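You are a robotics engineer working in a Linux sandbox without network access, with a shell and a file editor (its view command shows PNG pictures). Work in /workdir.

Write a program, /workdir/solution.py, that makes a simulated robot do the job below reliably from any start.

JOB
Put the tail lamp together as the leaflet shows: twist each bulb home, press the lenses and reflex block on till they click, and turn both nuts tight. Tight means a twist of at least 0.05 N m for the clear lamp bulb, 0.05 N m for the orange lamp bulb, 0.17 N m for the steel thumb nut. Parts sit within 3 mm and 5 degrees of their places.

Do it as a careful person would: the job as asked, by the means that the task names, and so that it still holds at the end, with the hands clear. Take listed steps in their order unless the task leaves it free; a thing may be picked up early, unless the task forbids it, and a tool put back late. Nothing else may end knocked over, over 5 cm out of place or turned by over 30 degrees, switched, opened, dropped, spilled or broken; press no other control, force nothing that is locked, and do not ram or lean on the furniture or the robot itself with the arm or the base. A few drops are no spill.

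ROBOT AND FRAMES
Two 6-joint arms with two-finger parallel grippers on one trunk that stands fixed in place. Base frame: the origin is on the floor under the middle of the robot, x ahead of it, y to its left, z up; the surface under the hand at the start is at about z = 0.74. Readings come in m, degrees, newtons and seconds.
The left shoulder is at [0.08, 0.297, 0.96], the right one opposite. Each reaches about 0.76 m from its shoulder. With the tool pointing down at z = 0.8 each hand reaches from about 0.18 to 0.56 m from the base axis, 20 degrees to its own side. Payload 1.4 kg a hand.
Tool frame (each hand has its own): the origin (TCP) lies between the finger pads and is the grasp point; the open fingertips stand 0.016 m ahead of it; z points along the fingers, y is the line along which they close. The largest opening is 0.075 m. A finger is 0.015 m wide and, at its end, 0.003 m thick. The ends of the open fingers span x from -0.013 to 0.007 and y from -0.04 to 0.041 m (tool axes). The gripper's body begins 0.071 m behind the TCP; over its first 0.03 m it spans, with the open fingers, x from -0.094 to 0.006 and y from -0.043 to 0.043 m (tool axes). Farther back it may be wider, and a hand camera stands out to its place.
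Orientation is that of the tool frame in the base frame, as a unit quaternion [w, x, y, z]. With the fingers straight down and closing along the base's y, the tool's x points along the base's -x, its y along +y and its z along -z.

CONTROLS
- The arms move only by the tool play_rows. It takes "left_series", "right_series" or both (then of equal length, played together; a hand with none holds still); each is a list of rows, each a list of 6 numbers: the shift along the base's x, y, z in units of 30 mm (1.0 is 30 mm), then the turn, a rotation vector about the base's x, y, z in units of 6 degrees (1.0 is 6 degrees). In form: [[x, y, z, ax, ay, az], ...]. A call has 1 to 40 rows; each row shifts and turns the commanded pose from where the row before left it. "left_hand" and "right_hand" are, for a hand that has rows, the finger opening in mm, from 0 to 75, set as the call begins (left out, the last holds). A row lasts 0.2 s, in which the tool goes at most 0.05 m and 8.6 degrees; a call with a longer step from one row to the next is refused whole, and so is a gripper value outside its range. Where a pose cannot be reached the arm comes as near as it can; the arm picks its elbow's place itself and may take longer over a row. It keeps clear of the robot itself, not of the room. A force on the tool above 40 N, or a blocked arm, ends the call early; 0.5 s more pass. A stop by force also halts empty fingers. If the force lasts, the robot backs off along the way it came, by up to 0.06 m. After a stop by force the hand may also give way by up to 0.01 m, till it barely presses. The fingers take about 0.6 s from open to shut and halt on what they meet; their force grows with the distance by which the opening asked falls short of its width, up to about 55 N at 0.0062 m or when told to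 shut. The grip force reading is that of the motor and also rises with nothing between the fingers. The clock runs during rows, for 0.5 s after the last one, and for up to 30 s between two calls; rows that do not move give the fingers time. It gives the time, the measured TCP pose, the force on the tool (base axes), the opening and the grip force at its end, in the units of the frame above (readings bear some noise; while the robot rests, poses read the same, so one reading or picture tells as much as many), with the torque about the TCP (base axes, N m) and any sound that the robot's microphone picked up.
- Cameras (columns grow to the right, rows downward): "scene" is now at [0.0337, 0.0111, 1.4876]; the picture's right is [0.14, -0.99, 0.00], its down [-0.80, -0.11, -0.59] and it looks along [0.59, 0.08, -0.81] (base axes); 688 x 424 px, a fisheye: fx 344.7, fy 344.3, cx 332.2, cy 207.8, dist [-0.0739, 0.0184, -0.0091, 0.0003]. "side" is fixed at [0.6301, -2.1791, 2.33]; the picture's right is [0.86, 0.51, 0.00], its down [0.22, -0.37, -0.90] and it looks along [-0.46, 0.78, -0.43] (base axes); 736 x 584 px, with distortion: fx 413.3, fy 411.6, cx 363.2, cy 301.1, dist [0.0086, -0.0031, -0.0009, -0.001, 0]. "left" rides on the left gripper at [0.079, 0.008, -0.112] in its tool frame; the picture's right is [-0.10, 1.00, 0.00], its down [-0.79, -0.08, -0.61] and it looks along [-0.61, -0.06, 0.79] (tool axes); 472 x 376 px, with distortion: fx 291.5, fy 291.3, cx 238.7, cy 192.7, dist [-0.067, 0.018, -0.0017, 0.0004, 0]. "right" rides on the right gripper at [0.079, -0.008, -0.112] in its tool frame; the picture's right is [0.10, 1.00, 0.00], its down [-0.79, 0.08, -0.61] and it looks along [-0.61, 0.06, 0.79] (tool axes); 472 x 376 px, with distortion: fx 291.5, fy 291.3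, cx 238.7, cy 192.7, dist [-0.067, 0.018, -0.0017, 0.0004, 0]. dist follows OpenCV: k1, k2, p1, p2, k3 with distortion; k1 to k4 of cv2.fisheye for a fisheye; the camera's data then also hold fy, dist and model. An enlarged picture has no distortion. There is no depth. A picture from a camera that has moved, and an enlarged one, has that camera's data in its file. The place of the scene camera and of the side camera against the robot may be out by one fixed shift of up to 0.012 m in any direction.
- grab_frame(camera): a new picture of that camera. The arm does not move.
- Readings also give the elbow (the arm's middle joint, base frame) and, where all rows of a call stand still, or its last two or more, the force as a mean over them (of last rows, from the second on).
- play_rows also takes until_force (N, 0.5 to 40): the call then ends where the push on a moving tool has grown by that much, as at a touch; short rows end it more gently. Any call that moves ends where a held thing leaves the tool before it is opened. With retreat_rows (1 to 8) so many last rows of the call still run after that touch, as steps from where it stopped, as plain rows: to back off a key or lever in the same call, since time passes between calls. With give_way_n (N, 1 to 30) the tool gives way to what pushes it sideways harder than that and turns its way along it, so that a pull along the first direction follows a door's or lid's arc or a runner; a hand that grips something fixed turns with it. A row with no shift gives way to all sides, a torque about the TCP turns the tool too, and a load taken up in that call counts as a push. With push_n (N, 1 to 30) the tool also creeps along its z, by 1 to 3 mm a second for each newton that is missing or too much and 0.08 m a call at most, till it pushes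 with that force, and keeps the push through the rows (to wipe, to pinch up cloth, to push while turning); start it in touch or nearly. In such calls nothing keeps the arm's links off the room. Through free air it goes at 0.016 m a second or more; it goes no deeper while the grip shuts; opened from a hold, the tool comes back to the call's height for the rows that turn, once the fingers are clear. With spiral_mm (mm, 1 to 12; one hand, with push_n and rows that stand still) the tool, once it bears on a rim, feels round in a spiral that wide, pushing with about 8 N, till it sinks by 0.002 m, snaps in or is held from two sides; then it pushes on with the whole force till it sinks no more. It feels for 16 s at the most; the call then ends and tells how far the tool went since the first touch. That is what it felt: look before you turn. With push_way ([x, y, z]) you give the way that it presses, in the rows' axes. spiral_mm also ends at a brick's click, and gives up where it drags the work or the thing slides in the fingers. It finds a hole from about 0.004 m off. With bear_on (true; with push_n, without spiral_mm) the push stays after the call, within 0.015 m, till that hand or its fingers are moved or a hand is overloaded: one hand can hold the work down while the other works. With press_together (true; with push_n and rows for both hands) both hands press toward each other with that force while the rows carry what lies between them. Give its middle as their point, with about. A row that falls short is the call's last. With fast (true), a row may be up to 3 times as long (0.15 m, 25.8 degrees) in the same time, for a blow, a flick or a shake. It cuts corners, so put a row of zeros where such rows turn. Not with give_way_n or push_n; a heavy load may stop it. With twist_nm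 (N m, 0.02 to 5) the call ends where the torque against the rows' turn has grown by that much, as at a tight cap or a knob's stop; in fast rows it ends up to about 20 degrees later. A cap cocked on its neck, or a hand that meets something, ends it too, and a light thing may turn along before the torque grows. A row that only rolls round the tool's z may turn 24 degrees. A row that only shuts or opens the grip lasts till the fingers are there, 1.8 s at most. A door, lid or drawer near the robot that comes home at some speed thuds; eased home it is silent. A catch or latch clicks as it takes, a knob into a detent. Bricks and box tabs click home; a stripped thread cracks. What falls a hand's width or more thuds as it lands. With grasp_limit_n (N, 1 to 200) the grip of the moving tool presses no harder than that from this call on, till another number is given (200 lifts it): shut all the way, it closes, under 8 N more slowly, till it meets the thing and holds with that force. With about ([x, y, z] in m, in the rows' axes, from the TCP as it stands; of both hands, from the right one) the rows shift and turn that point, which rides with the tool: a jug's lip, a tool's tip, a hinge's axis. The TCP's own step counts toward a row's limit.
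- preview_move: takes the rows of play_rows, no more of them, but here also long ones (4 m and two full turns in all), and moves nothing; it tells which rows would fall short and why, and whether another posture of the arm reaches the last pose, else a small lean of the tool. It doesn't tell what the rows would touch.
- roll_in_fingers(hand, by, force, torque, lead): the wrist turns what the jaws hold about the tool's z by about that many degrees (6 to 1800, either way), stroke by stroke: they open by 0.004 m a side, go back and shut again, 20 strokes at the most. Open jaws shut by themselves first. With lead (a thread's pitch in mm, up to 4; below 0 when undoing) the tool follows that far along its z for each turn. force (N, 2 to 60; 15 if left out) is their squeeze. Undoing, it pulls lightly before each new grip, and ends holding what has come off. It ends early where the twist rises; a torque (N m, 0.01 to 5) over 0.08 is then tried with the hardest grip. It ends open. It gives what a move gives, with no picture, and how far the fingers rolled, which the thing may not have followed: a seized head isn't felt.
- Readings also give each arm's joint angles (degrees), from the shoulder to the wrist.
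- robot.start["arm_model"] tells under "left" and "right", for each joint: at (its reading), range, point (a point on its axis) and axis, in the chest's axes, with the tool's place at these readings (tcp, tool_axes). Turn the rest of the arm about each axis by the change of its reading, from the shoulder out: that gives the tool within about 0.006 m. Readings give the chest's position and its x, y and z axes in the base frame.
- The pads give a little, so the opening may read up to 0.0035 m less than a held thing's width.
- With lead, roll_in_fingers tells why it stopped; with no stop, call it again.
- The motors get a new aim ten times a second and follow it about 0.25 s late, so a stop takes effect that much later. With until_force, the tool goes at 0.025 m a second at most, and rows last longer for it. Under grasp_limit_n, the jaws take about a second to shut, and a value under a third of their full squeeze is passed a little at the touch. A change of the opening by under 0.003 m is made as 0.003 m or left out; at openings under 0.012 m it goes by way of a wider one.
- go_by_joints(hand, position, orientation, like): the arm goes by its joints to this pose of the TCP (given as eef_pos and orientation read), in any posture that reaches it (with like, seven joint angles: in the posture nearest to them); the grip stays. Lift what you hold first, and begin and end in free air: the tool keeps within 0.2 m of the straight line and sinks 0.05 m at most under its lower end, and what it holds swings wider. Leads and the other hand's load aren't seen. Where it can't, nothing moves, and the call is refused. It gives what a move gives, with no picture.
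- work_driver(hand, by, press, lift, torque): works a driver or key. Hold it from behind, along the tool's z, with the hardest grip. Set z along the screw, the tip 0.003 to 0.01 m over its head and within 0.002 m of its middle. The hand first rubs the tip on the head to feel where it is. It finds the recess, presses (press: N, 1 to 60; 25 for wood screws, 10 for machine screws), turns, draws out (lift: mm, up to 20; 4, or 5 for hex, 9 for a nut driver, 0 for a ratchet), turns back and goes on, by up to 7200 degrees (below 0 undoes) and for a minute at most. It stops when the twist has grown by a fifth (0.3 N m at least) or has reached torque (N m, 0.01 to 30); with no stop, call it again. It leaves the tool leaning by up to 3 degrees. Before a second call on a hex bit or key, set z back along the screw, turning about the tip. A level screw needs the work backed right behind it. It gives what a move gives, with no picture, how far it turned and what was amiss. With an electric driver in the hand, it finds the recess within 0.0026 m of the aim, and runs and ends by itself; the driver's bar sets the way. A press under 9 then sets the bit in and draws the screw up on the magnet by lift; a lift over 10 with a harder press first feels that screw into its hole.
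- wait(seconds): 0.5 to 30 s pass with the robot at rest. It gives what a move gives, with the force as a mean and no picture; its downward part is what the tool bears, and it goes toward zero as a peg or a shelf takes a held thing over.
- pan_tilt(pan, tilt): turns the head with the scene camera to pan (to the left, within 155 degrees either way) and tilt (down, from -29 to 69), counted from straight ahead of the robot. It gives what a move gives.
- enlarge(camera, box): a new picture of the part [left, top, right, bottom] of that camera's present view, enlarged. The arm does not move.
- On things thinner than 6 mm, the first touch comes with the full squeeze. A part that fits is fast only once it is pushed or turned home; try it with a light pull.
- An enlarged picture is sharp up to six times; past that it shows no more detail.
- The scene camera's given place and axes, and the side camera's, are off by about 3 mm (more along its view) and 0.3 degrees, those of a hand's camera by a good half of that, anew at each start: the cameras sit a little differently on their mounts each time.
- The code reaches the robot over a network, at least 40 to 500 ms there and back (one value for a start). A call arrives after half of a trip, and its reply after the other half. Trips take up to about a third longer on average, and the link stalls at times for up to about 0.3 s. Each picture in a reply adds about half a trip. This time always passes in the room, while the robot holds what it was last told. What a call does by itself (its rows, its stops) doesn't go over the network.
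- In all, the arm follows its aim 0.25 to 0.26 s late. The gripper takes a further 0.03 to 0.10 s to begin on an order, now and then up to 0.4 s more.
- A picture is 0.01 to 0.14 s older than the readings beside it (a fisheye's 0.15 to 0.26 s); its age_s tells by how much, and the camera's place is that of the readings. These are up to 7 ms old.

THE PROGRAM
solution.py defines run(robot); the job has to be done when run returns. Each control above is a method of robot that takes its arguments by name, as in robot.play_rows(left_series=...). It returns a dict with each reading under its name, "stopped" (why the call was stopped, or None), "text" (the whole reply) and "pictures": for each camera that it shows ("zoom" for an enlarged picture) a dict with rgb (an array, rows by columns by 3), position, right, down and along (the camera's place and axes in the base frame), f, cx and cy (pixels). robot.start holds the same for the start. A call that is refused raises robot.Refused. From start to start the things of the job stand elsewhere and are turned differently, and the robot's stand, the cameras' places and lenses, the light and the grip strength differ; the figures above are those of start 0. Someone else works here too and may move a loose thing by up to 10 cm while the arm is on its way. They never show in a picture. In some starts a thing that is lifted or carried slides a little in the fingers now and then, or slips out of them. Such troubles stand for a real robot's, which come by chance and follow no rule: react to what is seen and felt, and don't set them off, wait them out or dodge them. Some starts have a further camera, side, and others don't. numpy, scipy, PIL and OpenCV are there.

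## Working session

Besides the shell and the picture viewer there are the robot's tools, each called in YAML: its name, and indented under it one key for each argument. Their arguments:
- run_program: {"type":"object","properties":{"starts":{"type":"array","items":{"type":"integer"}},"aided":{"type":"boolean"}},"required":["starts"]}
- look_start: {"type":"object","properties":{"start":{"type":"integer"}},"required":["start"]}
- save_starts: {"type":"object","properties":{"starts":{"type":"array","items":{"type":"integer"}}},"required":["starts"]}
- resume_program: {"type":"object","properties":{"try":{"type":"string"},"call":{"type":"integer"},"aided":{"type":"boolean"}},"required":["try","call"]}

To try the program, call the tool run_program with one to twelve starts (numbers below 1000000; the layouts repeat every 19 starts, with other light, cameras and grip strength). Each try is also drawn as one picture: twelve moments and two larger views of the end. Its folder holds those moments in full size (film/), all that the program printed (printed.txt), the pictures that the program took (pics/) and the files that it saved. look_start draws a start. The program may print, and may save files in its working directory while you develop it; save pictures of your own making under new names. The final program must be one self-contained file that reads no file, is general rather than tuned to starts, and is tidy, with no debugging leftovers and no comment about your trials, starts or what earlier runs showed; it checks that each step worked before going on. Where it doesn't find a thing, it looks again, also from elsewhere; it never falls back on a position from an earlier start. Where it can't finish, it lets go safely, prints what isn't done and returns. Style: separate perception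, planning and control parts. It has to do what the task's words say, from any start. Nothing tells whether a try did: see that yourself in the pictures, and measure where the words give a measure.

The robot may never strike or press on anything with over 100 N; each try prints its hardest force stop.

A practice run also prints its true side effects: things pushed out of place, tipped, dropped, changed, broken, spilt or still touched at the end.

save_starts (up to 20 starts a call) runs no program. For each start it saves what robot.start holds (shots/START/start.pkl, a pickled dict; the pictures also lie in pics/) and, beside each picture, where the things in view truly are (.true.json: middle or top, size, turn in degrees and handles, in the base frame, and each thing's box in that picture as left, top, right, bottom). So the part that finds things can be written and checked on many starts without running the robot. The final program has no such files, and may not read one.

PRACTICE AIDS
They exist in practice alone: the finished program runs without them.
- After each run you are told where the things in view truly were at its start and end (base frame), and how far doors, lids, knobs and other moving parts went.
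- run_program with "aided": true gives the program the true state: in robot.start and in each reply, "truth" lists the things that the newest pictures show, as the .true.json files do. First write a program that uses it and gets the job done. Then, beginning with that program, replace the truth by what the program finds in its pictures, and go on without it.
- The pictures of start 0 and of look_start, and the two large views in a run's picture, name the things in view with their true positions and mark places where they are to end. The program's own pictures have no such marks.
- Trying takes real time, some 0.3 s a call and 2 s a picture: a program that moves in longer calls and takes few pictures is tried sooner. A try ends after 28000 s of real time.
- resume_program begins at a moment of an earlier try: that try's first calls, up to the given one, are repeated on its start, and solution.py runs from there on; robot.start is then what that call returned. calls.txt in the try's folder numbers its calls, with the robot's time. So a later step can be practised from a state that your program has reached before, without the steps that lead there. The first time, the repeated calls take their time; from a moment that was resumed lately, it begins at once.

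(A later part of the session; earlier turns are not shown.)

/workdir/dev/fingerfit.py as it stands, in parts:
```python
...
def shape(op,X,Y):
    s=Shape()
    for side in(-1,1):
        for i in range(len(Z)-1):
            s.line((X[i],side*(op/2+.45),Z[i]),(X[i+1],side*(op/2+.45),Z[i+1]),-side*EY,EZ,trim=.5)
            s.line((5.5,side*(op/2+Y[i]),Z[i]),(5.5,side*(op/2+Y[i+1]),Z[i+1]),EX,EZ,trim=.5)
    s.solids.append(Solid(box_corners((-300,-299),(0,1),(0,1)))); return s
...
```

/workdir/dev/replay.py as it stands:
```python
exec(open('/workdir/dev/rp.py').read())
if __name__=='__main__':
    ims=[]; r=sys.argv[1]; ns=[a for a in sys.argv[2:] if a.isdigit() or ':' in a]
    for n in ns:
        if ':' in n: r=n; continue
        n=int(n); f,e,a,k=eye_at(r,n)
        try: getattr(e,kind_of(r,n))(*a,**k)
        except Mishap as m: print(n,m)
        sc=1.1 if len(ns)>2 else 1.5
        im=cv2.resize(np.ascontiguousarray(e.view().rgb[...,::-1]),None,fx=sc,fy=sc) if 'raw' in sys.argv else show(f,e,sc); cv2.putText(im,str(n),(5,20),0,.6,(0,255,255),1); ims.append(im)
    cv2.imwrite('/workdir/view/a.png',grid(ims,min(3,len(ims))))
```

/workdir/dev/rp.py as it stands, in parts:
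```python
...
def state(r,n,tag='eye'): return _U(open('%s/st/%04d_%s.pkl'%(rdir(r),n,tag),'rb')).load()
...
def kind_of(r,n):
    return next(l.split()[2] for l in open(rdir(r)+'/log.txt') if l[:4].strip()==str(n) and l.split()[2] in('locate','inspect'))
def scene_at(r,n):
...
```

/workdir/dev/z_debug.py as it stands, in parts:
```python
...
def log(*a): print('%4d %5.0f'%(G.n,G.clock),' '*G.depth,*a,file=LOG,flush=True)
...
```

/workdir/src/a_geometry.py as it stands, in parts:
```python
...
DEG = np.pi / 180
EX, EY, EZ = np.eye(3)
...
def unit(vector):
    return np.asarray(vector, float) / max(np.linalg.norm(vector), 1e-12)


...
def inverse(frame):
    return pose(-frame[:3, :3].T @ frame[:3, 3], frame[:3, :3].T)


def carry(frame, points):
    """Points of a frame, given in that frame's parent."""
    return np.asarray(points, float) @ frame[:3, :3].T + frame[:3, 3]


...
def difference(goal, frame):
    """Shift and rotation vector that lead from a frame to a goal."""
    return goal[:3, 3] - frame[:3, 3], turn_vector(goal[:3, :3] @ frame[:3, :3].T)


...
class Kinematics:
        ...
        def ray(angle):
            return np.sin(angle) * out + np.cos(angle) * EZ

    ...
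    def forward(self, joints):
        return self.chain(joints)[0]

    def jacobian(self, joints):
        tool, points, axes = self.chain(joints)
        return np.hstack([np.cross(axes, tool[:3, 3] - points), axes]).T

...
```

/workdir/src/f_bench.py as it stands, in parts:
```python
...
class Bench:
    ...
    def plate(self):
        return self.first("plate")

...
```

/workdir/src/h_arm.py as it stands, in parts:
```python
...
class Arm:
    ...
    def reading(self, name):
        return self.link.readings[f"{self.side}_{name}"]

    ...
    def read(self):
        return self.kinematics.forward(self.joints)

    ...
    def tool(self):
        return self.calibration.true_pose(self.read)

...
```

run_program:
  starts: [154,155,156,157,158,159,160,161,162]
  aided: true

```text
start 154: the program ran to its end; ended at 2393 s after 1325 calls; force stops 0; side effects: none; picture: runs/045_start154/film.png
truly, at the start (base frame, m): lamp back plate middle [0.545, -0.119, 0.758], turned -89.0 degrees; lamp reflector middle [0.657, 0.176, 0.751], turned 0.0 degrees; lamp reflector middle [0.389, 0.147, 0.751], turned 49.0 degrees; lamp reflector middle [0.58, 0.21, 0.751], turned 64.0 degrees; lamp reflector middle [0.44, 0.242, 0.751], turned 97.0 degrees; lamp rim middle [0.643, -0.134, 0.746], turned -90.0 degrees; clear lamp bulb middle [0.358, -0.284, 0.751], turned -131.0 degrees; orange lamp bulb middle [0.469, -0.085, 0.751], turned 128.0 degrees; clear lamp bulb middle [0.353, -0.066, 0.751], turned -142.0 degrees; clear lamp bulb middle [0.371, -0.15, 0.751], turned -65.0 degrees; red lens middle [0.504, -0.399, 0.769], turned -27.0 degrees; orange lens middle [0.445, -0.227, 0.769], turned -151.0 degrees; clear lens middle [0.41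, -0.424, 0.769], turned 116.0 degrees; red reflex block middle [0.438, -0.319, 0.753], turned 60.0 degrees; steel thumb nut middle [0.572, 0.322, 0.748], turned -30.0 degrees; steel thumb nut middle [0.719, 0.236, 0.748], turned 179.0 degrees
truly, at the end (base frame, m): lamp back plate middle [0.539, -0.116, 0.758], turned -91.0 degrees; lamp reflector middle [0.539, -0.132, 0.769], turned -50.0 degrees; lamp reflector middle [0.537, -0.196, 0.769], turned 8.0 degrees; lamp reflector middle [0.541, -0.004, 0.769], turned 75.0 degrees; lamp rim middle [0.539, -0.116, 0.758], turned -91.0 degrees; red lens middle [0.537, -0.196, 0.781], turned 88.0 degrees; orange lens middle [0.54, -0.068, 0.781], turned -91.0 degrees; clear lens middle [0.538, -0.132, 0.781], turned 179.0 degrees; red lens middle [0.541, -0.004, 0.781], turned -91.0 degrees; red reflex block middle [0.536, -0.243, 0.765], turned 88.0 degrees; steel thumb nut middle [0.535, -0.284, 0.772], turned 52.0 degrees; steel thumb nut middle [0.542, 0.052, 0.772], turned 86.0 degrees
Mishap: no part for the TAIL bulb is in sight and in reach.
Mishap: no part for the TAIL bulb is in sight and in reach.
Mishap: the nut does not show where it should be.
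Mishap: the left nut does not get tight.
Mishap: the left nut does not get tight.
Mishap: something is in the left hand's way.
Mishap: the fingers missed the nut.
Mishap: the nut lies otherwise than it seemed to.

start 155: the program ran to its end; ended at 176 s after 98 calls; force stops 0; side effects: tl back is still touched; picture: runs/045_start155/film.png
truly, at the start (base frame, m): lamp back plate middle [0.589, -0.036, 0.758], turned -91.0 degrees; lamp reflector middle [0.498, 0.299, 0.751], turned 47.0 degrees; lamp reflector middle [0.497, 0.165, 0.751], turned -77.0 degrees; lamp reflector middle [0.43, 0.055, 0.751], turned -60.0 degrees; lamp rim middle [0.705, -0.023, 0.746], turned -88.0 degrees; clear lamp bulb middle [0.428, -0.274, 0.751], turned 161.0 degrees; orange lamp bulb middle [0.732, -0.259, 0.751], turned 72.0 degrees; clear lamp bulb middle [0.395, -0.132, 0.751], turned -164.0 degrees; clear lamp bulb middle [0.401, -0.05, 0.751], turned 157.0 degrees; red lens middle [0.549, -0.42, 0.769], turned -120.0 degrees; orange lens middle [0.546, -0.321, 0.769], turned -172.0 degrees; clear lens middle [0.431, -0.498, 0.769], turned 44.0 degrees; red lens middle [0.685, -0.35, 0.769], turned -59.0 degrees; red reflex block middle [0.487, -0.158, 0.753], turned -147.0 degrees; steel thumb nut middle [0.568, 0.366, 0.748], turned 123.0 degrees; steel thumb nut middle [0.63, 0.229, 0.748], turned 19.0 degrees
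truly, at the end (base frame, m): lamp back plate middle [0.529, -0.115, 0.791], turned -105.0 degrees; lamp reflector middle [0.498, 0.299, 0.751], turned 47.0 degrees; lamp reflector middle [0.497, 0.165, 0.751], turned -77.0 degrees; lamp reflector middle [0.648, 0.296, 0.751], turned -92.0 degrees; lamp reflector middle [0.43, 0.055, 0.751], turned -60.0 degrees; lamp rim middle [0.705, -0.023, 0.746], turned -88.0 degrees; clear lamp bulb middle [0.428, -0.274, 0.751], turned 161.0 degrees; orange lamp bulb middle [0.732, -0.259, 0.751], turned 72.0 degrees; clear lamp bulb middle [0.395, -0.133, 0.751], turned -163.0 degrees; clear lamp bulb middle [0.401, -0.05, 0.751], turned 156.0 degrees; orange lens middle [0.593, -0.345, 0.769], turned -172.0 degrees; red lens middle [0.685, -0.35, 0.769], turned -59.0 degrees; red reflex block middle [0.43, -0.384, 0.753], turned 166.0 degrees; steel thumb nut middle [0.568, 0.366, 0.748], turned 123.0 degrees; steel thumb nut middle [0.63, 0.229, 0.748], turned 19.0 degrees; leaflet middle [0.904, 0.086, 0.873], turned -100.0 degrees
Mishap: something is in the right hand's way.
Mishap: something is in the right hand's way.
Mishap: something is in the right hand's way.
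Mishap: something is in the right hand's way.
Mishap: something is in the right hand's way.
Mishap: something is in the right hand's way.
Mishap: something is in the right hand's way.
Mishap: something is in the right hand's way.
Mishap: something is in the right hand's way.

start 156: the program ran to its end; ended at 2353 s after 1240 calls; force stops 0; side effects: none; picture: runs/045_start156/film.png
truly, at the start (base frame, m): lamp back plate middle [0.536, 0.027, 0.758], turned -93.0 degrees; lamp reflector middle [0.389, 0.268, 0.751], turned 94.0 degrees; lamp reflector middle [0.539, 0.358, 0.751], turned -110.0 degrees; lamp reflector middle [0.407, 0.446, 0.751], turned 51.0 degrees; lamp reflector middle [0.631, 0.369, 0.751], turned -127.0 degrees; lamp rim middle [0.656, 0.047, 0.746], turned -93.0 degrees; clear lamp bulb middle [0.443, -0.043, 0.751], turned 88.0 degrees; orange lamp bulb middle [0.48, 0.077, 0.751], turned -12.0 degrees; clear lamp bulb middle [0.358, -0.163, 0.751], turned -137.0 degrees; clear lamp bulb middle [0.584, 0.27, 0.751], turned -86.0 degrees; red lens middle [0.522, -0.318, 0.769], turned 42.0 degrees; orange lens middle [0.447, -0.216, 0.769], turned 152.0 degrees; clear lens middle [0.417, -0.305, 0.769], turned -9.0 degrees; red lens middle [0.667, -0.356, 0.769], turned 104.0 degrees; red reflex block middle [0.556, -0.214, 0.753], turned 139.0 degrees; steel thumb nut middle [0.473, 0.459, 0.748], turned 40.0 degrees
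truly, at the end (base frame, m): lamp back plate middle [0.522, 0.035, 0.758], turned -103.0 degrees; lamp reflector middle [0.547, 0.144, 0.769], turned 72.0 degrees; lamp reflector middle [0.518, 0.019, 0.769], turned -171.0 degrees; lamp reflector middle [0.533, 0.082, 0.769], turned -28.0 degrees; lamp reflector middle [0.505, -0.043, 0.769], turned 162.0 degrees; lamp rim middle [0.522, 0.034, 0.758], turned -103.0 degrees; clear lamp bulb middle [0.504, -0.043, 0.782], turned 76.0 degrees; orange lamp bulb middle [0.533, 0.082, 0.782], turned 103.0 degrees; clear lamp bulb middle [0.519, 0.019, 0.782], turned 124.0 degrees; red lens middle [0.504, -0.043, 0.781], turned 77.0 degrees; orange lens middle [0.533, 0.082, 0.781], turned 77.0 degrees; clear lens middle [0.519, 0.019, 0.781], turned 77.0 degrees; red lens middle [0.547, 0.144, 0.781], turned 167.0 degrees; red reflex block middle [0.494, -0.089, 0.765], turned -103.0 degrees; steel thumb nut middle [0.485, -0.129, 0.772], turned -42.0 degrees; steel thumb nut middle [0.559, 0.199, 0.772], turned -172.0 degrees

start 157: the program ran to its end; ended at 1840 s after 1250 calls; force stops 0; side effects: none; picture: runs/045_start157/film.png
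truly, at the start (base frame, m): lamp back plate middle [0.543, 0.058, 0.758], turned -92.0 degrees; lamp reflector middle [0.423, 0.366, 0.751], turned -100.0 degrees; lamp reflector middle [0.374, 0.24, 0.751], turned -98.0 degrees; lamp reflector middle [0.566, 0.383, 0.751], turned 176.0 degrees; lamp reflector middle [0.668, 0.443, 0.751], turned -16.0 degrees; lamp rim middle [0.677, 0.058, 0.746], turned -97.0 degrees; clear lamp bulb middle [0.679, 0.315, 0.751], turned 139.0 degrees; orange lamp bulb middle [0.454, 0.238, 0.751], turned -90.0 degrees; clear lamp bulb middle [0.43, -0.03, 0.751], turned 146.0 degrees; clear lamp bulb middle [0.368, 0.153, 0.751], turned 162.0 degrees; red lens middle [0.627, -0.278, 0.769], turned -115.0 degrees; orange lens middle [0.46, -0.183, 0.769], turned -96.0 degrees; clear lens middle [0.436, -0.315, 0.769], turned 92.0 degrees; red lens middle [0.645, -0.407, 0.769], turned 4.0 degrees; red reflex block middle [0.431, -0.105, 0.753], turned 106.0 degrees; steel thumb nut middle [0.6, 0.299, 0.748], turned -37.0 degrees
truly, at the end (base frame, m): lamp back plate middle [0.541, 0.064, 0.758], turned -98.0 degrees; lamp reflector middle [0.547, 0.111, 0.769], turned -144.0 degrees; lamp reflector middle [0.556, 0.175, 0.769], turned -105.0 degrees; lamp reflector middle [0.538, 0.048, 0.769], turned 108.0 degrees; lamp reflector middle [0.53, -0.016, 0.769], turned -73.0 degrees; lamp rim middle [0.541, 0.064, 0.758], turned -98.0 degrees; orange lamp bulb middle [0.547, 0.112, 0.782], turned 139.0 degrees; clear lamp bulb middle [0.556, 0.175, 0.782], turned -14.0 degrees; red lens middle [0.53, -0.015, 0.781], turned -8.0 degrees; orange lens middle [0.547, 0.112, 0.781], turned -8.0 degrees; clear lens middle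 [0.538, 0.048, 0.781], turned 82.0 degrees; red lens middle [0.556, 0.175, 0.781], turned 82.0 degrees; red reflex block middle [0.523, -0.062, 0.765], turned 82.0 degrees; steel thumb nut middle [0.518, -0.102, 0.772], turned -84.0 degrees

start 158: the program ran to its end; ended at 1832 s after 1230 calls; force stops 0; side effects: none; picture: runs/045_start158/film.png
truly, at the start (base frame, m): lamp back plate middle [0.535, -0.05, 0.758], turned -90.0 degrees; lamp reflector middle [0.374, 0.003, 0.751], turned -5.0 degrees; lamp reflector middle [0.468, 0.242, 0.751], turned 72.0 degrees; lamp reflector middle [0.333, 0.129, 0.751], turned 46.0 degrees; lamp reflector middle [0.413, 0.32, 0.751], turned 18.0 degrees; lamp rim middle [0.649, -0.001, 0.746], turned 89.0 degrees; clear lamp bulb middle [0.346, -0.179, 0.751], turned -22.0 degrees; orange lamp bulb middle [0.448, -0.132, 0.751], turned -94.0 degrees; clear lamp bulb middle [0.383, -0.149, 0.751], turned -144.0 degrees; clear lamp bulb middle [0.407, 0.141, 0.751], turned -151.0 degrees; red lens middle [0.412, -0.325, 0.769], turned 17.0 degrees; orange lens middle [0.677, -0.322, 0.769], turned -1.0 degrees; clear lens middle [0.503, -0.285, 0.769], turned 100.0 degrees; red lens middle [0.616, -0.45, 0.769], turned 11.0 degrees; red reflex block middle [0.441, -0.209, 0.753], turned -99.0 degrees; steel thumb nut middle [0.385, 0.389, 0.748], turned -72.0 degrees
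truly, at the end (base frame, m): lamp back plate middle [0.529, -0.045, 0.758], turned -94.0 degrees; lamp reflector middle [0.524, -0.125, 0.769], turned -28.0 degrees; lamp reflector middle [0.537, 0.066, 0.769], turned 47.0 degrees; lamp reflector middle [0.528, -0.062, 0.769], turned 23.0 degrees; lamp reflector middle [0.533, 0.002, 0.769], turned -36.0 degrees; lamp rim middle [0.53, -0.046, 0.758], turned -94.0 degrees; clear lamp bulb middle [0.537, 0.066, 0.782], turned 18.0 degrees; orange lamp bulb middle [0.533, 0.003, 0.782], turned 34.0 degrees; clear lamp bulb middle [0.524, -0.125, 0.782], turned 113.0 degrees; clear lamp bulb middle [0.528, -0.061, 0.782], turned 53.0 degrees; red lens middle [0.524, -0.125, 0.781], turned -94.0 degrees; orange lens middle [0.533, 0.003, 0.781], turned 86.0 degrees; clear lens middle [0.528, -0.061, 0.781], turned 86.0 degrees; red lens middle [0.537, 0.066, 0.781], turned -94.0 degrees; red reflex block middle [0.52, -0.172, 0.765], turned -94.0 degrees; steel thumb nut middle [0.541, 0.122, 0.772], turned -12.0 degrees
Mishap: the reflector does not show where it should be.

start 159: the program ran to its end; ended at 2168 s after 1148 calls; force stops 0; side effects: none; picture: runs/045_start159/film.png
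truly, at the start (base frame, m): lamp back plate middle [0.519, 0.019, 0.758], turned -95.0 degrees; lamp reflector middle [0.424, 0.372, 0.751], turned -3.0 degrees; lamp reflector middle [0.364, 0.071, 0.751], turned -22.0 degrees; lamp reflector middle [0.54, 0.361, 0.751], turned 33.0 degrees; lamp reflector middle [0.358, 0.194, 0.751], turned 82.0 degrees; lamp rim middle [0.658, 0.008, 0.746], turned -87.0 degrees; clear lamp bulb middle [0.51, 0.25, 0.751], turned -32.0 degrees; orange lamp bulb middle [0.374, -0.319, 0.751], turned -114.0 degrees; clear lamp bulb middle [0.366, -0.242, 0.751], turned -153.0 degrees; clear lamp bulb middle [0.389, -0.078, 0.751], turned 174.0 degrees; red lens middle [0.473, -0.245, 0.769], turned -46.0 degrees; orange lens middle [0.574, -0.231, 0.769], turned 8.0 degrees; clear lens middle [0.492, -0.37, 0.769], turned 70.0 degrees; red lens middle [0.675, -0.319, 0.769], turned -170.0 degrees; steel thumb nut middle [0.691, 0.282, 0.748], turned 176.0 degrees; steel thumb nut middle [0.642, 0.323, 0.748], turned -129.0 degrees
truly, at the end (base frame, m): lamp back plate middle [0.51, 0.025, 0.758], turned -100.0 degrees; lamp reflector middle [0.519, 0.072, 0.769], turned -52.0 degrees; lamp reflector middle [0.497, -0.054, 0.769], turned -53.0 degrees; lamp reflector middle [0.508, 0.01, 0.769], turned -25.0 degrees; lamp reflector middle [0.53, 0.135, 0.769], turned 82.0 degrees; lamp rim middle [0.511, 0.024, 0.758], turned -100.0 degrees; clear lamp bulb middle [0.53, 0.135, 0.782], turned 21.0 degrees; clear lamp bulb middle [0.508, 0.009, 0.782], turned 88.0 degrees; red lens middle [0.497, -0.054, 0.781], turned -10.0 degrees; orange lens middle [0.519, 0.072, 0.781], turned 80.0 degrees; clear lens middle [0.508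, 0.009, 0.781], turned 80.0 degrees; red lens middle [0.53, 0.135, 0.781], turned -10.0 degrees; red reflex block middle [0.488, -0.1, 0.765], turned -100.0 degrees; steel thumb nut middle [0.481, -0.141, 0.772], turned 111.0 degrees; steel thumb nut middle [0.54, 0.19, 0.772], turned 117.0 degrees

start 160: the program ran to its end; ended at 146 s after 70 calls; force stops 0; side effects: tl back is still touched; picture: runs/045_start160/film.png
truly, at the start (base frame, m): lamp back plate middle [0.592, -0.05, 0.758], turned -91.0 degrees; lamp reflector middle [0.569, 0.211, 0.751], turned -16.0 degrees; lamp reflector middle [0.427, -0.092, 0.751], turned -161.0 degrees; lamp reflector middle [0.451, 0.338, 0.751], turned 26.0 degrees; lamp reflector middle [0.408, 0.032, 0.751], turned -172.0 degrees; lamp rim middle [0.727, -0.067, 0.746], turned -87.0 degrees; clear lamp bulb middle [0.445, -0.316, 0.751], turned 177.0 degrees; orange lamp bulb middle [0.498, 0.22, 0.751], turned 129.0 degrees; clear lamp bulb middle [0.676, 0.17, 0.751], turned -22.0 degrees; clear lamp bulb middle [0.498, 0.13, 0.751], turned 150.0 degrees; red lens middle [0.577, -0.498, 0.769], turned -38.0 degrees; orange lens middle [0.468, -0.43, 0.769], turned 16.0 degrees; red lens middle [0.447, -0.204, 0.769], turned -69.0 degrees; red reflex block middle [0.641, -0.314, 0.753], turned -9.0 degrees; steel thumb nut middle [0.69, 0.23, 0.748], turned -54.0 degrees; steel thumb nut middle [0.434, 0.116, 0.748], turned 98.0 degrees
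truly, at the end (base frame, m): lamp back plate middle [0.581, -0.068, 0.785], turned -90.0 degrees; lamp reflector middle [0.569, 0.211, 0.751], turned -16.0 degrees; lamp reflector middle [0.427, -0.092, 0.751], turned -161.0 degrees; lamp reflector middle [0.451, 0.338, 0.751], turned 26.0 degrees; lamp reflector middle [0.408, 0.032, 0.751], turned -172.0 degrees; lamp rim middle [0.727, -0.067, 0.746], turned -87.0 degrees; orange lamp bulb middle [0.498, 0.22, 0.751], turned 129.0 degrees; clear lamp bulb middle [0.676, 0.17, 0.751], turned -22.0 degrees; clear lamp bulb middle [0.498, 0.13, 0.751], turned 149.0 degrees; red lens middle [0.577, -0.498, 0.769], turned -38.0 degrees; orange lens middle [0.468, -0.43, 0.769], turned 16.0 degrees; red lens middle [0.434, -0.204, 0.769], turned -79.0 degrees; steel thumb nut middle [0.69, 0.23, 0.748], turned -54.0 degrees; steel thumb nut middle [0.434, 0.116, 0.748], turned 98.0 degrees; leaflet middle [0.893, 0.036, 0.873], turned -91.0 degrees
Mishap: something is in the right hand's way.
Mishap: something is in the right hand's way.
Mishap: something is in the right hand's way.
Mishap: something is in the right hand's way.
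Mishap: something is in the right hand's way.
Mishap: something is in the right hand's way.
Mishap: something is in the right hand's way.
Mishap: something is in the right hand's way.
Mishap: something is in the right hand's way.

start 161: the program ran to its end; ended at 243 s after 137 calls; force stops 0; side effects: tl back is still touched; picture: runs/045_start161/film.png
truly, at the start (base frame, m): lamp back plate middle [0.597, -0.007, 0.758], turned -87.0 degrees; lamp reflector middle [0.514, 0.426, 0.751], turned -18.0 degrees; lamp reflector middle [0.723, 0.332, 0.751], turned -135.0 degrees; lamp reflector middle [0.567, 0.311, 0.751], turned 59.0 degrees; lamp rim middle [0.7, 0.0, 0.746], turned -90.0 degrees; clear lamp bulb middle [0.428, 0.066, 0.751], turned -160.0 degrees; orange lamp bulb middle [0.459, -0.046, 0.751], turned -122.0 degrees; clear lamp bulb middle [0.44, 0.187, 0.751], turned -65.0 degrees; clear lamp bulb middle [0.444, 0.354, 0.751], turned -34.0 degrees; red lens middle [0.52, -0.311, 0.769], turned 68.0 degrees; orange lens middle [0.488, -0.217, 0.769], turned 122.0 degrees; clear lens middle [0.462, -0.4, 0.769], turned 107.0 degrees; red lens middle [0.638, -0.252, 0.769], turned 38.0 degrees; red reflex block middle [0.489, -0.108, 0.753], turned -52.0 degrees; steel thumb nut middle [0.492, 0.192, 0.748], turned -74.0 degrees; steel thumb nut middle [0.519, 0.043, 0.748], turned -80.0 degrees
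truly, at the end (base frame, m): lamp back plate middle [0.537, -0.028, 0.787], turned -106.0 degrees; lamp reflector middle [0.514, 0.426, 0.751], turned -18.0 degrees; lamp reflector middle [0.723, 0.332, 0.751], turned -135.0 degrees; lamp reflector middle [0.626, 0.425, 0.751], turned 154.0 degrees; lamp reflector middle [0.567, 0.311, 0.751], turned 59.0 degrees; lamp rim middle [0.7, 0.0, 0.746], turned -90.0 degrees; clear lamp bulb middle [0.428, 0.066, 0.751], turned -160.0 degrees; orange lamp bulb middle [0.459, -0.046, 0.751], turned -122.0 degrees; clear lamp bulb middle [0.44, 0.187, 0.751], turned -64.0 degrees; clear lamp bulb middle [0.444, 0.354, 0.751], turned -34.0 degrees; orange lens middle [0.437, -0.296, 0.769], turned 91.0 degrees; red lens middle [0.638, -0.252, 0.769], turned 38.0 degrees; red reflex block middle [0.435, -0.217, 0.753], turned -90.0 degrees; steel thumb nut middle [0.492, 0.192, 0.748], turned -74.0 degrees; steel thumb nut middle [0.436, 0.302, 0.748], turned -41.0 degrees; leaflet middle [0.888, 0.028, 0.873], turned -79.0 degrees
Mishap: something is in the right hand's way.
Mishap: something is in the right hand's way.
Mishap: something is in the right hand's way.
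Mishap: something is in the right hand's way.
Mishap: something is in the right hand's way.
Mishap: something is in the right hand's way.
Mishap: something is in the right hand's way.
Mishap: something is in the right hand's way.
Mishap: something is in the right hand's way.

start 162: the program ran to its end; ended at 2266 s after 1389 calls; force stops 0; side effects: tl nut is still touched; picture: runs/045_start162/film.png
truly, at the start (base frame, m): lamp back plate middle [0.58, -0.018, 0.758], turned -46.0 degrees; lamp reflector middle [0.351, 0.162, 0.751], turned 50.0 degrees; lamp reflector middle [0.186, 0.153, 0.751], turned 133.0 degrees; lamp reflector middle [0.295, 0.253, 0.751], turned -20.0 degrees; lamp reflector middle [0.351, -0.04, 0.751], turned 31.0 degrees; lamp rim middle [0.618, 0.085, 0.746], turned -46.0 degrees; clear lamp bulb middle [0.561, -0.29, 0.75], turned -75.0 degrees; orange lamp bulb middle [0.291, 0.086, 0.751], turned -146.0 degrees; clear lamp bulb middle [0.413, -0.074, 0.751], turned 127.0 degrees; clear lamp bulb middle [0.305, 0.018, 0.751], turned 163.0 degrees; red lens middle [0.791, -0.149, 0.769], turned 13.0 degrees; orange lens middle [0.63, -0.239, 0.769], turned 152.0 degrees; clear lens middle [0.538, -0.185, 0.769], turned 152.0 degrees; red lens middle [0.743, -0.278, 0.769], turned -120.0 degrees; red reflex block middle [0.72, -0.383, 0.753], turned 46.0 degrees; steel thumb nut middle [0.434, 0.263, 0.748], turned -34.0 degrees
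truly, at the end (base frame, m): lamp back plate middle [0.386, 0.099, 0.758], turned -47.0 degrees; lamp reflector middle [0.353, 0.134, 0.769], turned 40.0 degrees; lamp reflector middle [0.309, 0.181, 0.769], turned -47.0 degrees; lamp reflector middle [0.396, 0.087, 0.769], turned 52.0 degrees; lamp rim middle [0.386, 0.098, 0.758], turned -47.0 degrees; clear lamp bulb middle [0.31, 0.181, 0.782], turned -166.0 degrees; orange lamp bulb middle [0.353, 0.134, 0.782], turned -112.0 degrees; clear lamp bulb middle [0.44, 0.04, 0.782], turned -128.0 degrees; clear lamp bulb middle [0.397, 0.087, 0.782], turned 162.0 degrees; red lens middle [0.44, 0.04, 0.781], turned 133.0 degrees; orange lens middle [0.353, 0.134, 0.781], turned -137.0 degrees; clear lens middle [0.397, 0.087, 0.781], turned -137.0 degrees; red lens middle [0.31, 0.181, 0.781], turned -47.0 degrees; red reflex block middle [0.472, 0.006, 0.765], turned 133.0 degrees; steel thumb nut middle [0.272, 0.222, 0.774], turned -179.0 degrees; steel thumb nut middle [0.513, 0.351, 0.748], turned 6.0 degrees
Mishap: something is in the right hand's way.
Mishap: something is in the right hand's way.
Mishap: something is in the right hand's way.
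Mishap: something is in the right hand's way.
Mishap: the reflector sticks on its way down.
Mishap: the reflector does not show where it should be.
Mishap: the reflector sticks on its way down.
Mishap: the plate does not show where it should be.
Mishap: the lens may have been moved.
```

```bash
cd /workdir; dev/sum.sh 045 | sed -E 's/ \|[0-9]+ [LR](ref|bul|len|blo|rim|nut) -?[0-9]+>-?[0-9]+(t| m\.(s\.)?( m\.(s\.)?)?( twT|!p)?)( \||$)/ .\7/g; s/ \|[0-9]+ [LR](ref|bul|len|blo|rim|nut) -?[0-9]+>-?[0-9]+(t| m\.(s\.)?( m\.(s\.)?)?( twT|!p)?)( \.| \||$)/ .\7/g'
```

```text
== 045_start154
 . . . . . . . . |359 Rbul 10>10t F:bul missbulb missbulb **398 no part for the TAIL bulb is in sight and in reach** missbulb **417 no part for the TAIL bulb is in sight and in reach** . . |530 Rlen 25>25 m.s.. m.!p . |649 Rlen 40>40 m. m.s.p!p . . |783 Lnut 35>35 m.sss **831 the nut does not show where it should be** tw **843 the left nut does not get tight** tw **857 the left nut does not get tight** |859 Lnut 35>35 **868 something is in the left hand's way** |870 Lnut -20>-20 **882 the fingers missed the nut** F:nut |893 Rnut 30>30 **896 the nut lies otherwise than it seemed to** |901 Lnut 50>50 m.s. tw~26T . |1195 Rnut 10>10 m. tw~10T
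END 1325 t=2393 undone 0 real 2613 cpu 169
== 045_start155
 |31 Rblo 10>10t F:len |61 Rpla 35>35t **71 something is in the right hand's way** **74 something is in the right hand's way** **77 something is in the right hand's way** **80 something is in the right hand's way** **83 something is in the right hand's way** **86 something is in the right hand's way** **89 something is in the right hand's way** **92 something is in the right hand's way** **95 something is in the right hand's way** **98 something is in the right hand's way**
END 98 t=176 undone 16 real 132 cpu 15
== 045_start156
 . . . . . . . . . . . . . . . . . |749 Lnut -5>-5 m. tw~32T |1074 Lnut 35>35 m.s. tw~10T
END 1240 t=2353 undone 0 real 2490 cpu 134
== 045_start157
 . . . . . . . . . . . . . . . . . |696 Rrim 40>40 m.s..s. |758 Lnut -10>-10 m. tw~32T |1089 Lnut 40>40 m. tw~10T
END 1250 t=1840 undone 0 real 2066 cpu 117
== 045_start158
 . |69 Rref 25>25 F:ref **72 the reflector does not show where it should be** . . . . . . . . . . . . . . . . |737 Lnut -10>-10 m.s tw~29T |1045 drag F:nut . |1089 Rnut 10>10 m. tw~10T
END 1230 t=1832 undone 0 real 2046 cpu 106
== 045_start159
 . . . . . . . . . . |410 Rlen 30>30 m. m.s..!p . . . . . |698 Rrim 40>40 m.s..s. |751 Lnut 35>35 m. tw~31T |1010 Lnut 40>40 m. tw~10T
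END 1148 t=2168 undone 0 real 2343 cpu 108
== 045_start160
 |31 Rpla 30>30t **43 something is in the right hand's way** **46 something is in the right hand's way** **49 something is in the right hand's way** **52 something is in the right hand's way** **55 something is in the right hand's way** **58 something is in the right hand's way** **61 something is in the right hand's way** **64 something is in the right hand's way** **67 something is in the right hand's way** **70 something is in the right hand's way**
END 70 t=146 undone 16 real 103 cpu 11
== 045_start161
 . . . |94 Rpla 35>35t **110 something is in the right hand's way** **113 something is in the right hand's way** **116 something is in the right hand's way** **119 something is in the right hand's way** **122 something is in the right hand's way** **125 something is in the right hand's way** **128 something is in the right hand's way** **131 something is in the right hand's way** **134 something is in the right hand's way** **137 something is in the right hand's way**
END 137 t=243 undone 16 real 184 cpu 22
== 045_start162
 . . |93 Rpla 35>35t **105 something is in the right hand's way** **108 something is in the right hand's way** **111 something is in the right hand's way** **114 something is in the right hand's way** F:bul . |170 Lref 0>0 m.s.sss **229 the reflector sticks on its way down** . . |336 Lref -20>-20 F:ref **347 the reflector does not show where it should be** |358 Lref -20>-20 m.sss **419 the reflector sticks on its way down** . . . . . . . |741 Rlen 40>40 **756 the plate does not show where it should be** |767 Llen 15>15 m. m.s..!p . |862 Llen 15>15 m.s.. m.s.!p |943 Rlen 65>65t F:len |979 Llen 15>15 **981 the lens may have been moved** . . |1066 Lblo 15>15 m.s!p . . |1168 Lnut -10>-10 m. tw~22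 **1389 something is in the left hand's way**
END 1389 t=2266 undone 2 real 2249 cpu 179
```

```bash
cd /workdir; cat > /tmp/t12.py <<'E'
exec(open('/workdir/dev/rp.py').read())
np.set_printoptions(precision=1,suppress=True,linewidth=200)
for r,n in (('045:155',71),('045:160',43),('045:161',110),('045:162',105),('045:162',108),('045:154',868)):
    f=state(r,n,'state'); A=f.arms[r!='045:154']
    if A.held:
        spot=carry(A.grip,A.held.shape.middle); F=-EZ; wr=np.r_[F,np.cross(A.tool[:3,:3]@spot,F)]
        u=wr@A.kinematics.jacobian(A.joints)/A.STIFFNESS; m=A.joints-A.aim; print(m/DEG,u/DEG,'W %.1f'%(u@m/(u@u)),end=' ')
    print(r,n,difference(A.read,A.kinematics.forward(A.aim))[0]*1e3,A.reading('ft_force'))
E
python /tmp/t12.py; dev/lg 045:154 359 420 'PICK|insp|PUT|FORG|MISH|take|look' | cut -c1-150;  dev/lg 045:154 795 900 'insp|_PASS|_STIR|push|close_in|MISH|CHECK|locate . nut' | cut -c1-130 | head -50
```

```text
[ 0.   2.1  1.7  1.8 -0.1 -0.2] [ 0.   0.4  0.2  0.4 -0.1 -0. ] W 5.3 045:155 71 [-19.7  -9.4 -30.5] [1.4, 0.9, -6.0]
[ 0.   2.1  1.5  1.8 -0.3 -0.1] [ 0.   0.4  0.2  0.4 -0.1 -0. ] W 5.5 045:160 43 [-18.3  -9.1 -28.9] [-8.5, -3.1, -5.2]
[ 0.   2.4  1.1  2.3 -0.1 -0.4] [ 0.   0.4  0.2  0.5 -0.1 -0. ] W 5.4 045:161 110 [-18.1 -10.2 -32.2] [2.4, 0.0, -5.7]
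[ 0.   2.2  1.6  1.7  0.6 -0.1] [ 0.   0.4  0.2  0.5  0.  -0.1] W 4.6 045:162 105 [-13.4 -14.6 -32.5] [2.2, 1.5, -5.9]
[ 0.   2.1  1.2  2.3  0.1 -0.1] [ 0.   0.3  0.2  0.5 -0.  -0.1] W 5.1 045:162 108 [-13.1 -15.9 -28.6] [-0.5, -1.0, -6.1]
045:154 868 [ 5.9 -7.9 15.8] [-0.5, -1.6, 3.3]
359 take_stock calls 2 missing [] head [29.5 -2.9 1476.5] real 575 cpu 58
359 PICK right clear bulb [351.4 -288. 751.4] lean 10 > 10 [451.8 -479.6] cost 10.3 q [3.1 27.3 126.4 17.4 3.4 -17.3]
370 inspect bulb x1 sup 0.78 [0.2 0.1 -0.9] [-0. 0.3 -0.5] op 23.8 T[169.2 -179.1 34.] tilt 81 est[170.5 -178.8 34.2] 
370 PUT_DOWN right
387 FORGET clear bulb [433.6 -491.8 751.4]
387 take_stock calls 10 missing [('bulb', 'clear')] head [29.5 -2.9 1476.5] real 613 cpu 65
398 look_anew calls 11 missing [('bulb', 'clear')] head [33.1 38.5 1485.6] real 623 cpu 67
398 MISHAP no part for the TAIL bulb is in sight and in reach
406 take_stock calls 8 missing [('bulb', 'clear')] head [33.1 38.5 1485.6] real 630 cpu 68
417 look_anew calls 11 missing [] head [32.6 -36.2 1486.6] real 640 cpu 69
417 MISHAP no part for the TAIL bulb is in sight and in reach
796 locate l nut x1 sup 0.91/0.91 n71 [0.6 1.7 -0.1] [-0. -0. -0.] slide [-0.1 -0.3 0. -0.] 
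796 close_in -> [0.7 -0.4 -0.3] [-0.2 0.1 -0.1]
799 inspect nut x1 sup 0.95 [0.3 -0.1 -0.8] [-0.2 -0.1 0.1] op 19.6 T[-440.5 25.3 31.] tilt 0 est[-441.5 23.3 32.9] 
802 inspect nut x1 sup 0.94 [-0. 0. -0.1] [-0.1 -0.1 0.] op 19.6 T[-173. -1. 68.] tilt 0 est[-170.5 0.9 66.1] 
802 close_in -> [0. 2.4 58.1] [-0. 0.2 -0.2]
802 _PASS_MOUTH left
804 close_in -> [0.5 0.1 4.6] [-0. 0.2 -0.6]
807 inspect nut x1 sup 0.97 [-0.2 0. 0.2] [0. -0.1 -0.] op 19.6 T[-171. 0. 45.] tilt 0 est[-167.7 1.1 43.] 
811 _STIR left
812 push [0.3 0.3 -2.1] [0.3 3.2 0.1] [-1.1, 0.6, 3.7]
813 push [-0.4 0.4 -2.3] [-2. 0.5 -0.4] [-2.2, 1.6, 2.2]
814 push [-0.5 -0.5 -2.4] [-1.1 0.4 0.8] [5.3, -0.9, 0.9]
815 push [0.6 -0.6 -2.6] [-0.7 3.1 -0.4] [-4.9, 0.9, 1.7]
816 push [0.8 0.8 -2.8] [-2.1 4.5 -0.5] [-5.7, -0.2, 1.7]
817 push [-0. -0. -2.] [-2.6 2.8 -0.1] [-8.6, 2.3, 2.1]
819 _STIR left
820 push [0.3 0.3 -2.1] [-3.7 2.3 -0.1] [-9.5, 2.5, 4.2]
821 push [-0. -0. -2.] [-3.5 0.4 1.] [3.8, 0.8, 3.1]
823 _STIR left
824 push [0.3 0.3 -2.1] [-7.7 5.7 -4.5] [-9.2, 3.2, 2.5]
825 push [-0. -0. -2.] [-7.7 2.4 -3.8] [0.3, -0.2, 0.5]
830 CHECK_SEATED left left nut
831 locate l nut x5 sup 0.86/0.26 n69 [0. 0. 0.] [0. 0. 0.] slide [0. 0. 1.1 0.] T[-175.9 -10.1 34.] tilt 23 est[-168.3 0. 39.] FA
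831 MISHAP the nut does not show where it should be
837 close_in -> [-0.4 -0.5 19.4] [-0. 0.1 -0.3]
839 close_in -> [0.4 -0.4 1.2] [0.1 -0.1 -0.4]
843 MISHAP the left nut does not get tight
849 close_in -> [-0. 0.6 20.8] [0.1 -0. 0.1]
853 close_in -> [-0.2 -0.3 -0.4] [0.2 -0.2 -0.]
857 MISHAP the left nut does not get tight
863 close_in -> [-1.7 -0.4 27.5] [0.2 0.5 0.4]
868 close_in -> [5.4 -3.8 5.] [-1.3 -0.7 -0.1]
868 MISHAP something is in the left hand's way
874 close_in -> [-0.4 -0.8 27.1] [-0.3 0.6 0.2]
880 close_in -> [1.1 -0.9 6.6] [-1.7 -0.1 -0.2]
882 MISHAP the fingers missed the nut
896 MISHAP the nut lies otherwise than it seemed to
```

```bash
cd /workdir; dev/lg 045:154 800 828 'locate' | cut -c1-130; python dev/replay.py 045:154 801 806 807
```

```text
801 locate l plate x1 sup 0.93/0.87 n262 [1.4 1.3 -2.7] [-0.2 0.4 0.1] slide [-0.8 -0.1 0. 0.2] 
804 locate l plate x1 sup 0.95/0.91 n229 [0.7 -0.5 1.2] [-0. 0. -0.1] slide [0.3 0.4 0. 0.1] 
806 locate l plate x1 sup 0.97/0.94 n190 [0.1 -0.4 0.4] [0. 0. -0.1] slide [0.1 0.1 0. 0.] 
809 locate l plate x1 sup 0.92/0.86 n200 [-0.1 0.3 0.8] [0.1 -0. 0.] slide [0.1 -0. 0. -0.1] 
811 locate l plate x1 sup 0.93/0.87 n200 [0.3 1. -0.3] [0. 0.1 0.1] slide [-0.1 -0.2 0. -0.1] 
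819 locate l plate x1 sup 0.95/0.90 n188 [-0.3 -1.1 0.4] [0. -0. -0.2] slide [0.2 0.3 0. 0.2] 
823 locate l plate x1 sup 0.94/0.89 n179 [0. 1.8 0.7] [-0. 0. 0.2] slide [0.1 -0.4 0. -0.3] 
827 locate l plate x1 sup 0.96/0.90 n143 [-0. 0.3 0.5] [0.1 0. -0.] slide [0.1 -0. 0. 0.] 
```

View /workdir/view/a.png

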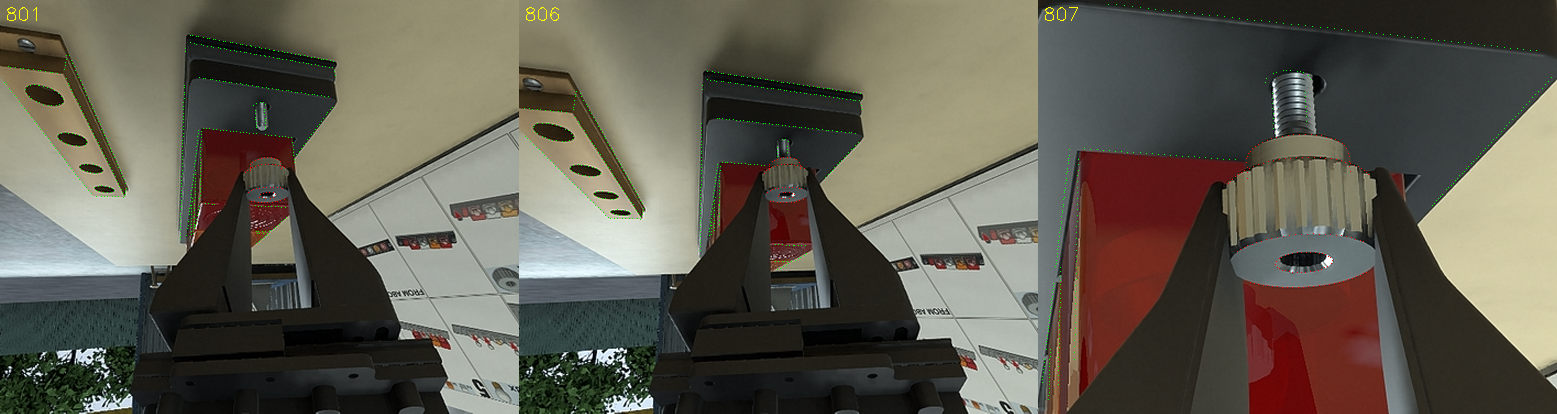

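```bash
cd /workdir; cat > /tmp/t13.py <<'E'
exec(open('/workdir/dev/rp.py').read())
import re,collections
np.set_printoptions(precision=1,suppress=True,linewidth=200)
R=collections.defaultdict(list)
for d in sorted(glob.glob('/workdir/runs/0[34]*_*')):
    if not os.path.exists(d+'/log.txt') or os.path.basename(d)<'031': continue
    r=os.path.basename(d).replace('_start',':'); armed=False
    for l in open(d+'/log.txt'):
        w=l.split()
        if len(w)<4: continue
        if w[2]=='_PASS_MOUTH': armed=True
        if armed and w[2]=='inspect':
            armed=False
            v=[np.array(x.split(),float) for x in re.findall(r'\[([-\d\. e]+)\]',l)]
            if len(v)<4: continue
            try: f,e=state(r,int(w[0])-1)[:2]
            except Exception: continue
            A=e.arm; P=inverse(f.bench.plate.frame); ray=unit(carry(P@A.tool@A.grip,A.held.shape.middle)-(P@A.tool@e.mount)[:3,3]); err=v[3]-v[2]
            if np.linalg.norm(err)>9: continue
            key=w[3] if w[3]!='nut' else 'nut %s %s'%('L' if v[3][0]<0 else 'R','steep' if ray[2]<-.7 else 'flat endon' if abs(ray[0])>.6 else 'flat')
            R[key].append([err@ray,*err])
for k,v in sorted(R.items()):
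    v=np.array(v); print(k,len(v),'mean',v.mean(0),'sd',v.std(0),'ray range',v[:,0].min().round(1),v[:,0].max().round(1))
E
python /tmp/t13.py
```

```text
block 36 mean [ 0.8 -0.5 -0.1 -0.6] sd [0.7 0.6 0.8 0.6] ray range -1.8 1.9
bulb 142 mean [ 0.7  0.   0.1 -0.6] sd [0.8 0.6 0.8 0.7] ray range -1.8 3.0
lens 278 mean [ 0.6 -0.1  0.  -0.6] sd [0.7 0.7 0.7 0.5] ray range -2.2 2.8
nut L flat 2 mean [ 2.7  0.9  1.8 -1.8] sd [0.  0.  0.1 0.2] ray range 2.6 2.7
nut L flat endon 9 mean [ 2.3  1.8  1.  -1.3] sd [0.7 0.6 0.4 0.4] ray range 1.7 4.0
nut L steep 10 mean [ 1.6 -0.5 -0.5 -1.5] sd [0.9 0.5 0.9 0.8] ray range -0.5 2.9
nut R flat 10 mean [ 2.2 -0.2  1.8 -1.3] sd [0.7 0.5 0.8 0.6] ray range 1.3 3.3
nut R flat endon 6 mean [ 1.8  0.8  1.5 -0.9] sd [1.  0.7 1.1 0.3] ray range 0.2 3.1
nut R steep 2 mean [ 2.2 -0.2  1.5 -1.5] sd [0.2 0.2 0.2 0.1] ray range 2.0 2.3
reflector 164 mean [-0.3 -0.2 -0.1  0. ] sd [1.  0.6 0.7 1. ] ray range -2.3 6.7
rim 33 mean [ 0.3 -0.5 -0.3 -0.3] sd [0.9 0.4 0.9 0.7] ray range -0.9 2.1
```

```bash
cd /workdir; cat > /tmp/t14.py <<'E'
import re,collections,glob,os,numpy as np
np.set_printoptions(precision=1,suppress=True,linewidth=200)
R=collections.defaultdict(list)
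def vs(l): return [np.array(x.split(),float) for x in re.findall(r'\[([-\d\. e]+)\]',l)]
for d in sorted(glob.glob('/workdir/runs/0[34]*_*')):
    if not os.path.exists(d+'/log.txt') or os.path.basename(d)<'031': continue
    ph=None
    for l in open(d+'/log.txt'):
        w=l.split()
        if len(w)<4: continue
        if w[2]=='PICK': kind=w[5]; ph='pick'; acc={'pick':np.zeros(3),'insp':np.zeros(3),'ins':np.zeros(3)}
        elif w[2] in('MISHAP','PUT_DOWN'): ph=None
        elif ph and w[2]=='INSERT': ph='ins'; m=False
        elif ph and w[2]=='_PASS_MOUTH': m=True
        elif ph and w[2]=='locate': acc[ph]+=vs(l)[0]
        elif ph and w[2]=='inspect':
            acc['insp']+=vs(l)[0]
            if ph=='ins' and m: R[kind].append(np.concatenate(list(acc.values()))); ph=None
for k,v in R.items(): print(k,len(v),np.median(v,0),np.std(v,0))
E
python /tmp/t14.py; sed -n 140,220p src/d_vision.py
```

```text
reflector 164 [ 0.  -0.7  0.1 -0.1  0.1 -0.6  0.2  0.2 -0. ] [1.3 1.9 1.5 0.6 0.1 0.7 0.8 1.6 1.1]
bulb 142 [-0.1  0.   0.3 -0.3  0.1  0.2 -0.2  0.4 -0.9] [1.2 1.7 1.  0.8 0.2 1.  0.9 1.5 0.7]
lens 140 [-0.5  0.6  0.2 -0.2  0.1  0.  -0.3 -0.2  0.1] [1.1 1.6 0.9 0.8 0.2 1.4 0.9 1.5 0.5]
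block 35 [-0.4 -0.3  1.   0.1  0.2 -0.3  0.2  0.3  0.1] [0.7 1.4 0.6 0.5 0.2 0.6 0.7 1.7 0.4]
rim 33 [ 0.1  0.1 -0.1 -0.2  0.5  0.2 -0.1  0.4  0.4] [0.9 1.6 0.9 0.6 0.1 2.  1.  1.3 1. ]
nut 69 [-0.3 -0.4  0.6 -0.3  0.   0.   0.3  0.5 -0.6] [1.5 1.3 1.1 0.8 0.2 1.2 0.9 1.1 0.6]

@dataclass
class Fit:
    information: np.ndarray     # what the picture tells about the motion of the first leeway
    matched: dict               # for each thing, the weight of the edge points found
    expected: dict              # and of those looked for

    def sought(self, things=None):
        return sum(self.expected.get(thing, 0) for thing in things or self.expected)

    def support(self, things=None):
        return sum(self.matched.get(thing, 0) for thing in things or self.expected) / (self.sought(things) + 2)


def coarse_step(outline, leeway):
    """The best of many motions within a leeway."""
    moves, count = leeway.jacobian(outline) @ leeway.root, len(leeway.state)
    some = np.flatnonzero(moves.any(1))
    if len(some) < 8:
        return np.zeros(count)
    some = some[::len(some) // 300 + 1]
    moves, weights = moves[some].astype(np.float32), outline.weights[some] / outline.weights[some].sum()
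    reach = int(np.clip(3 * np.percentile(np.linalg.norm(moves, axis=1), 80) + 3, 5, 70))
    sure = edge_peaks(outline.contrast(reach + 1)[some])[0] ** 2
    sizes, modes = np.linalg.eigh(moves.T @ (moves * weights[:, None]))
    sizes = np.sqrt(np.maximum(sizes, 1e-6))
    random = np.random.default_rng(0)
    best, width, starts = np.zeros((1, count)), 1.3 * sizes.max(), np.arange(len(moves)) * sure.shape[1]
    while True:
        blur = max(width / 4, 1.0)
        kernel = np.exp(-0.5 * (np.arange(-int(3 * blur), int(3 * blur) + 1) / blur) ** 2)
        padded = np.pad(sure, ((0, 0), (len(kernel) // 2,) * 2))
        soft = np.max([padded[:, i:i + sure.shape[1]] * k for i, k in enumerate(kernel)], axis=0)
        soft[:, [0, -1]] = 0
        noise = random.normal(size=(250 * count, count)) * np.minimum(width / sizes, 1.3 if len(best) == 1 else 0.5)
        tries = np.vstack([best, best[random.integers(len(best), size=len(noise))] + noise @ modes.T])
        columns = np.clip(tries.astype(np.float32) @ moves.T + reach + 0.5, 0, 2 * reach).astype(np.int32)
        score = soft.ravel()[columns + starts] @ weights - 0.004 * np.sum(tries ** 2, 1)
        best = tries[np.argsort(-score)[:25]]
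        if width < 2:
            return best[0]
        width /= 2


def align(view, things, screens, leeways, searches=1):
    """Uses the leeways to lay the things' edges onto those in the view; screens only hide.

    The first few leeways are searched widely, one after the other; the rest only follow near edges."""
    def motions():
        found = [(leeway.things, leeway.motion) for leeway in leeways]
        return [functools.reduce(np.matmul, [motion for moved, motion in found if thing in moved], np.eye(4))
                for thing in things]

    outline = Outline(view, things, screens, motions())
    for leeway in leeways[:searches]:
        leeway.state = leeway.state + coarse_step(outline, leeway)
        outline = Outline(view, things, screens, motions())
    if len(outline.points) < 8:
        return Fit(np.zeros((6, 6)), {}, {})
    moves = np.hstack([leeway.jacobian(outline) @ leeway.root for leeway in leeways])
    ends = np.cumsum([len(leeway.state) for leeway in leeways])
    rows = np.arange(len(moves))
    for width in (3.0, 2.2, 1.6, 1.2, 0.9, 0.9, 0.9):
        contrast = outline.contrast(8, motions())
        sure, places = edge_peaks(contrast)
        choice = (sure * np.sqrt(contrast[:, 1:-1]) * np.exp(-0.5 * (places / (1.3 * width)) ** 2)).argmax(1)
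        sure, offsets = sure[rows, choice], places[rows, choice]
        state, change = np.concatenate([leeway.state for leeway in leeways]), np.zeros(ends[-1])
        for _ in range(3):
            trust = outline.weights * sure * np.exp(-0.5 * ((offsets - moves @ change) / width) ** 2) / EDGE_NOISE ** 2
            change = np.linalg.solve(moves.T @ (moves * trust[:, None]) + np.eye(ends[-1]),
                                     moves.T @ (trust * offsets) - state)
        for leeway, part in zip(leeways, np.split(state + change, ends[:-1])):
            leeway.state = part

    first, others = (part * np.sqrt(trust)[:, None] for part in (leeways[0].jacobian(outline), moves[:, ends[0]:]))
    shared = others.T @ first
    information = first.T @ first - shared.T @ np.linalg.solve(others.T @ others + np.eye(len(shared)), shared)
    found = outline.weights * np.minimum(sure / 0.4, 1) ** 2 * (np.abs(offsets - moves @ change) < 1.3)
    return Fit(information, *(dict(zip(things, np.bincount(outline.owners, weights, len(things))))
                              for weights in (found, outline.weights)))
```

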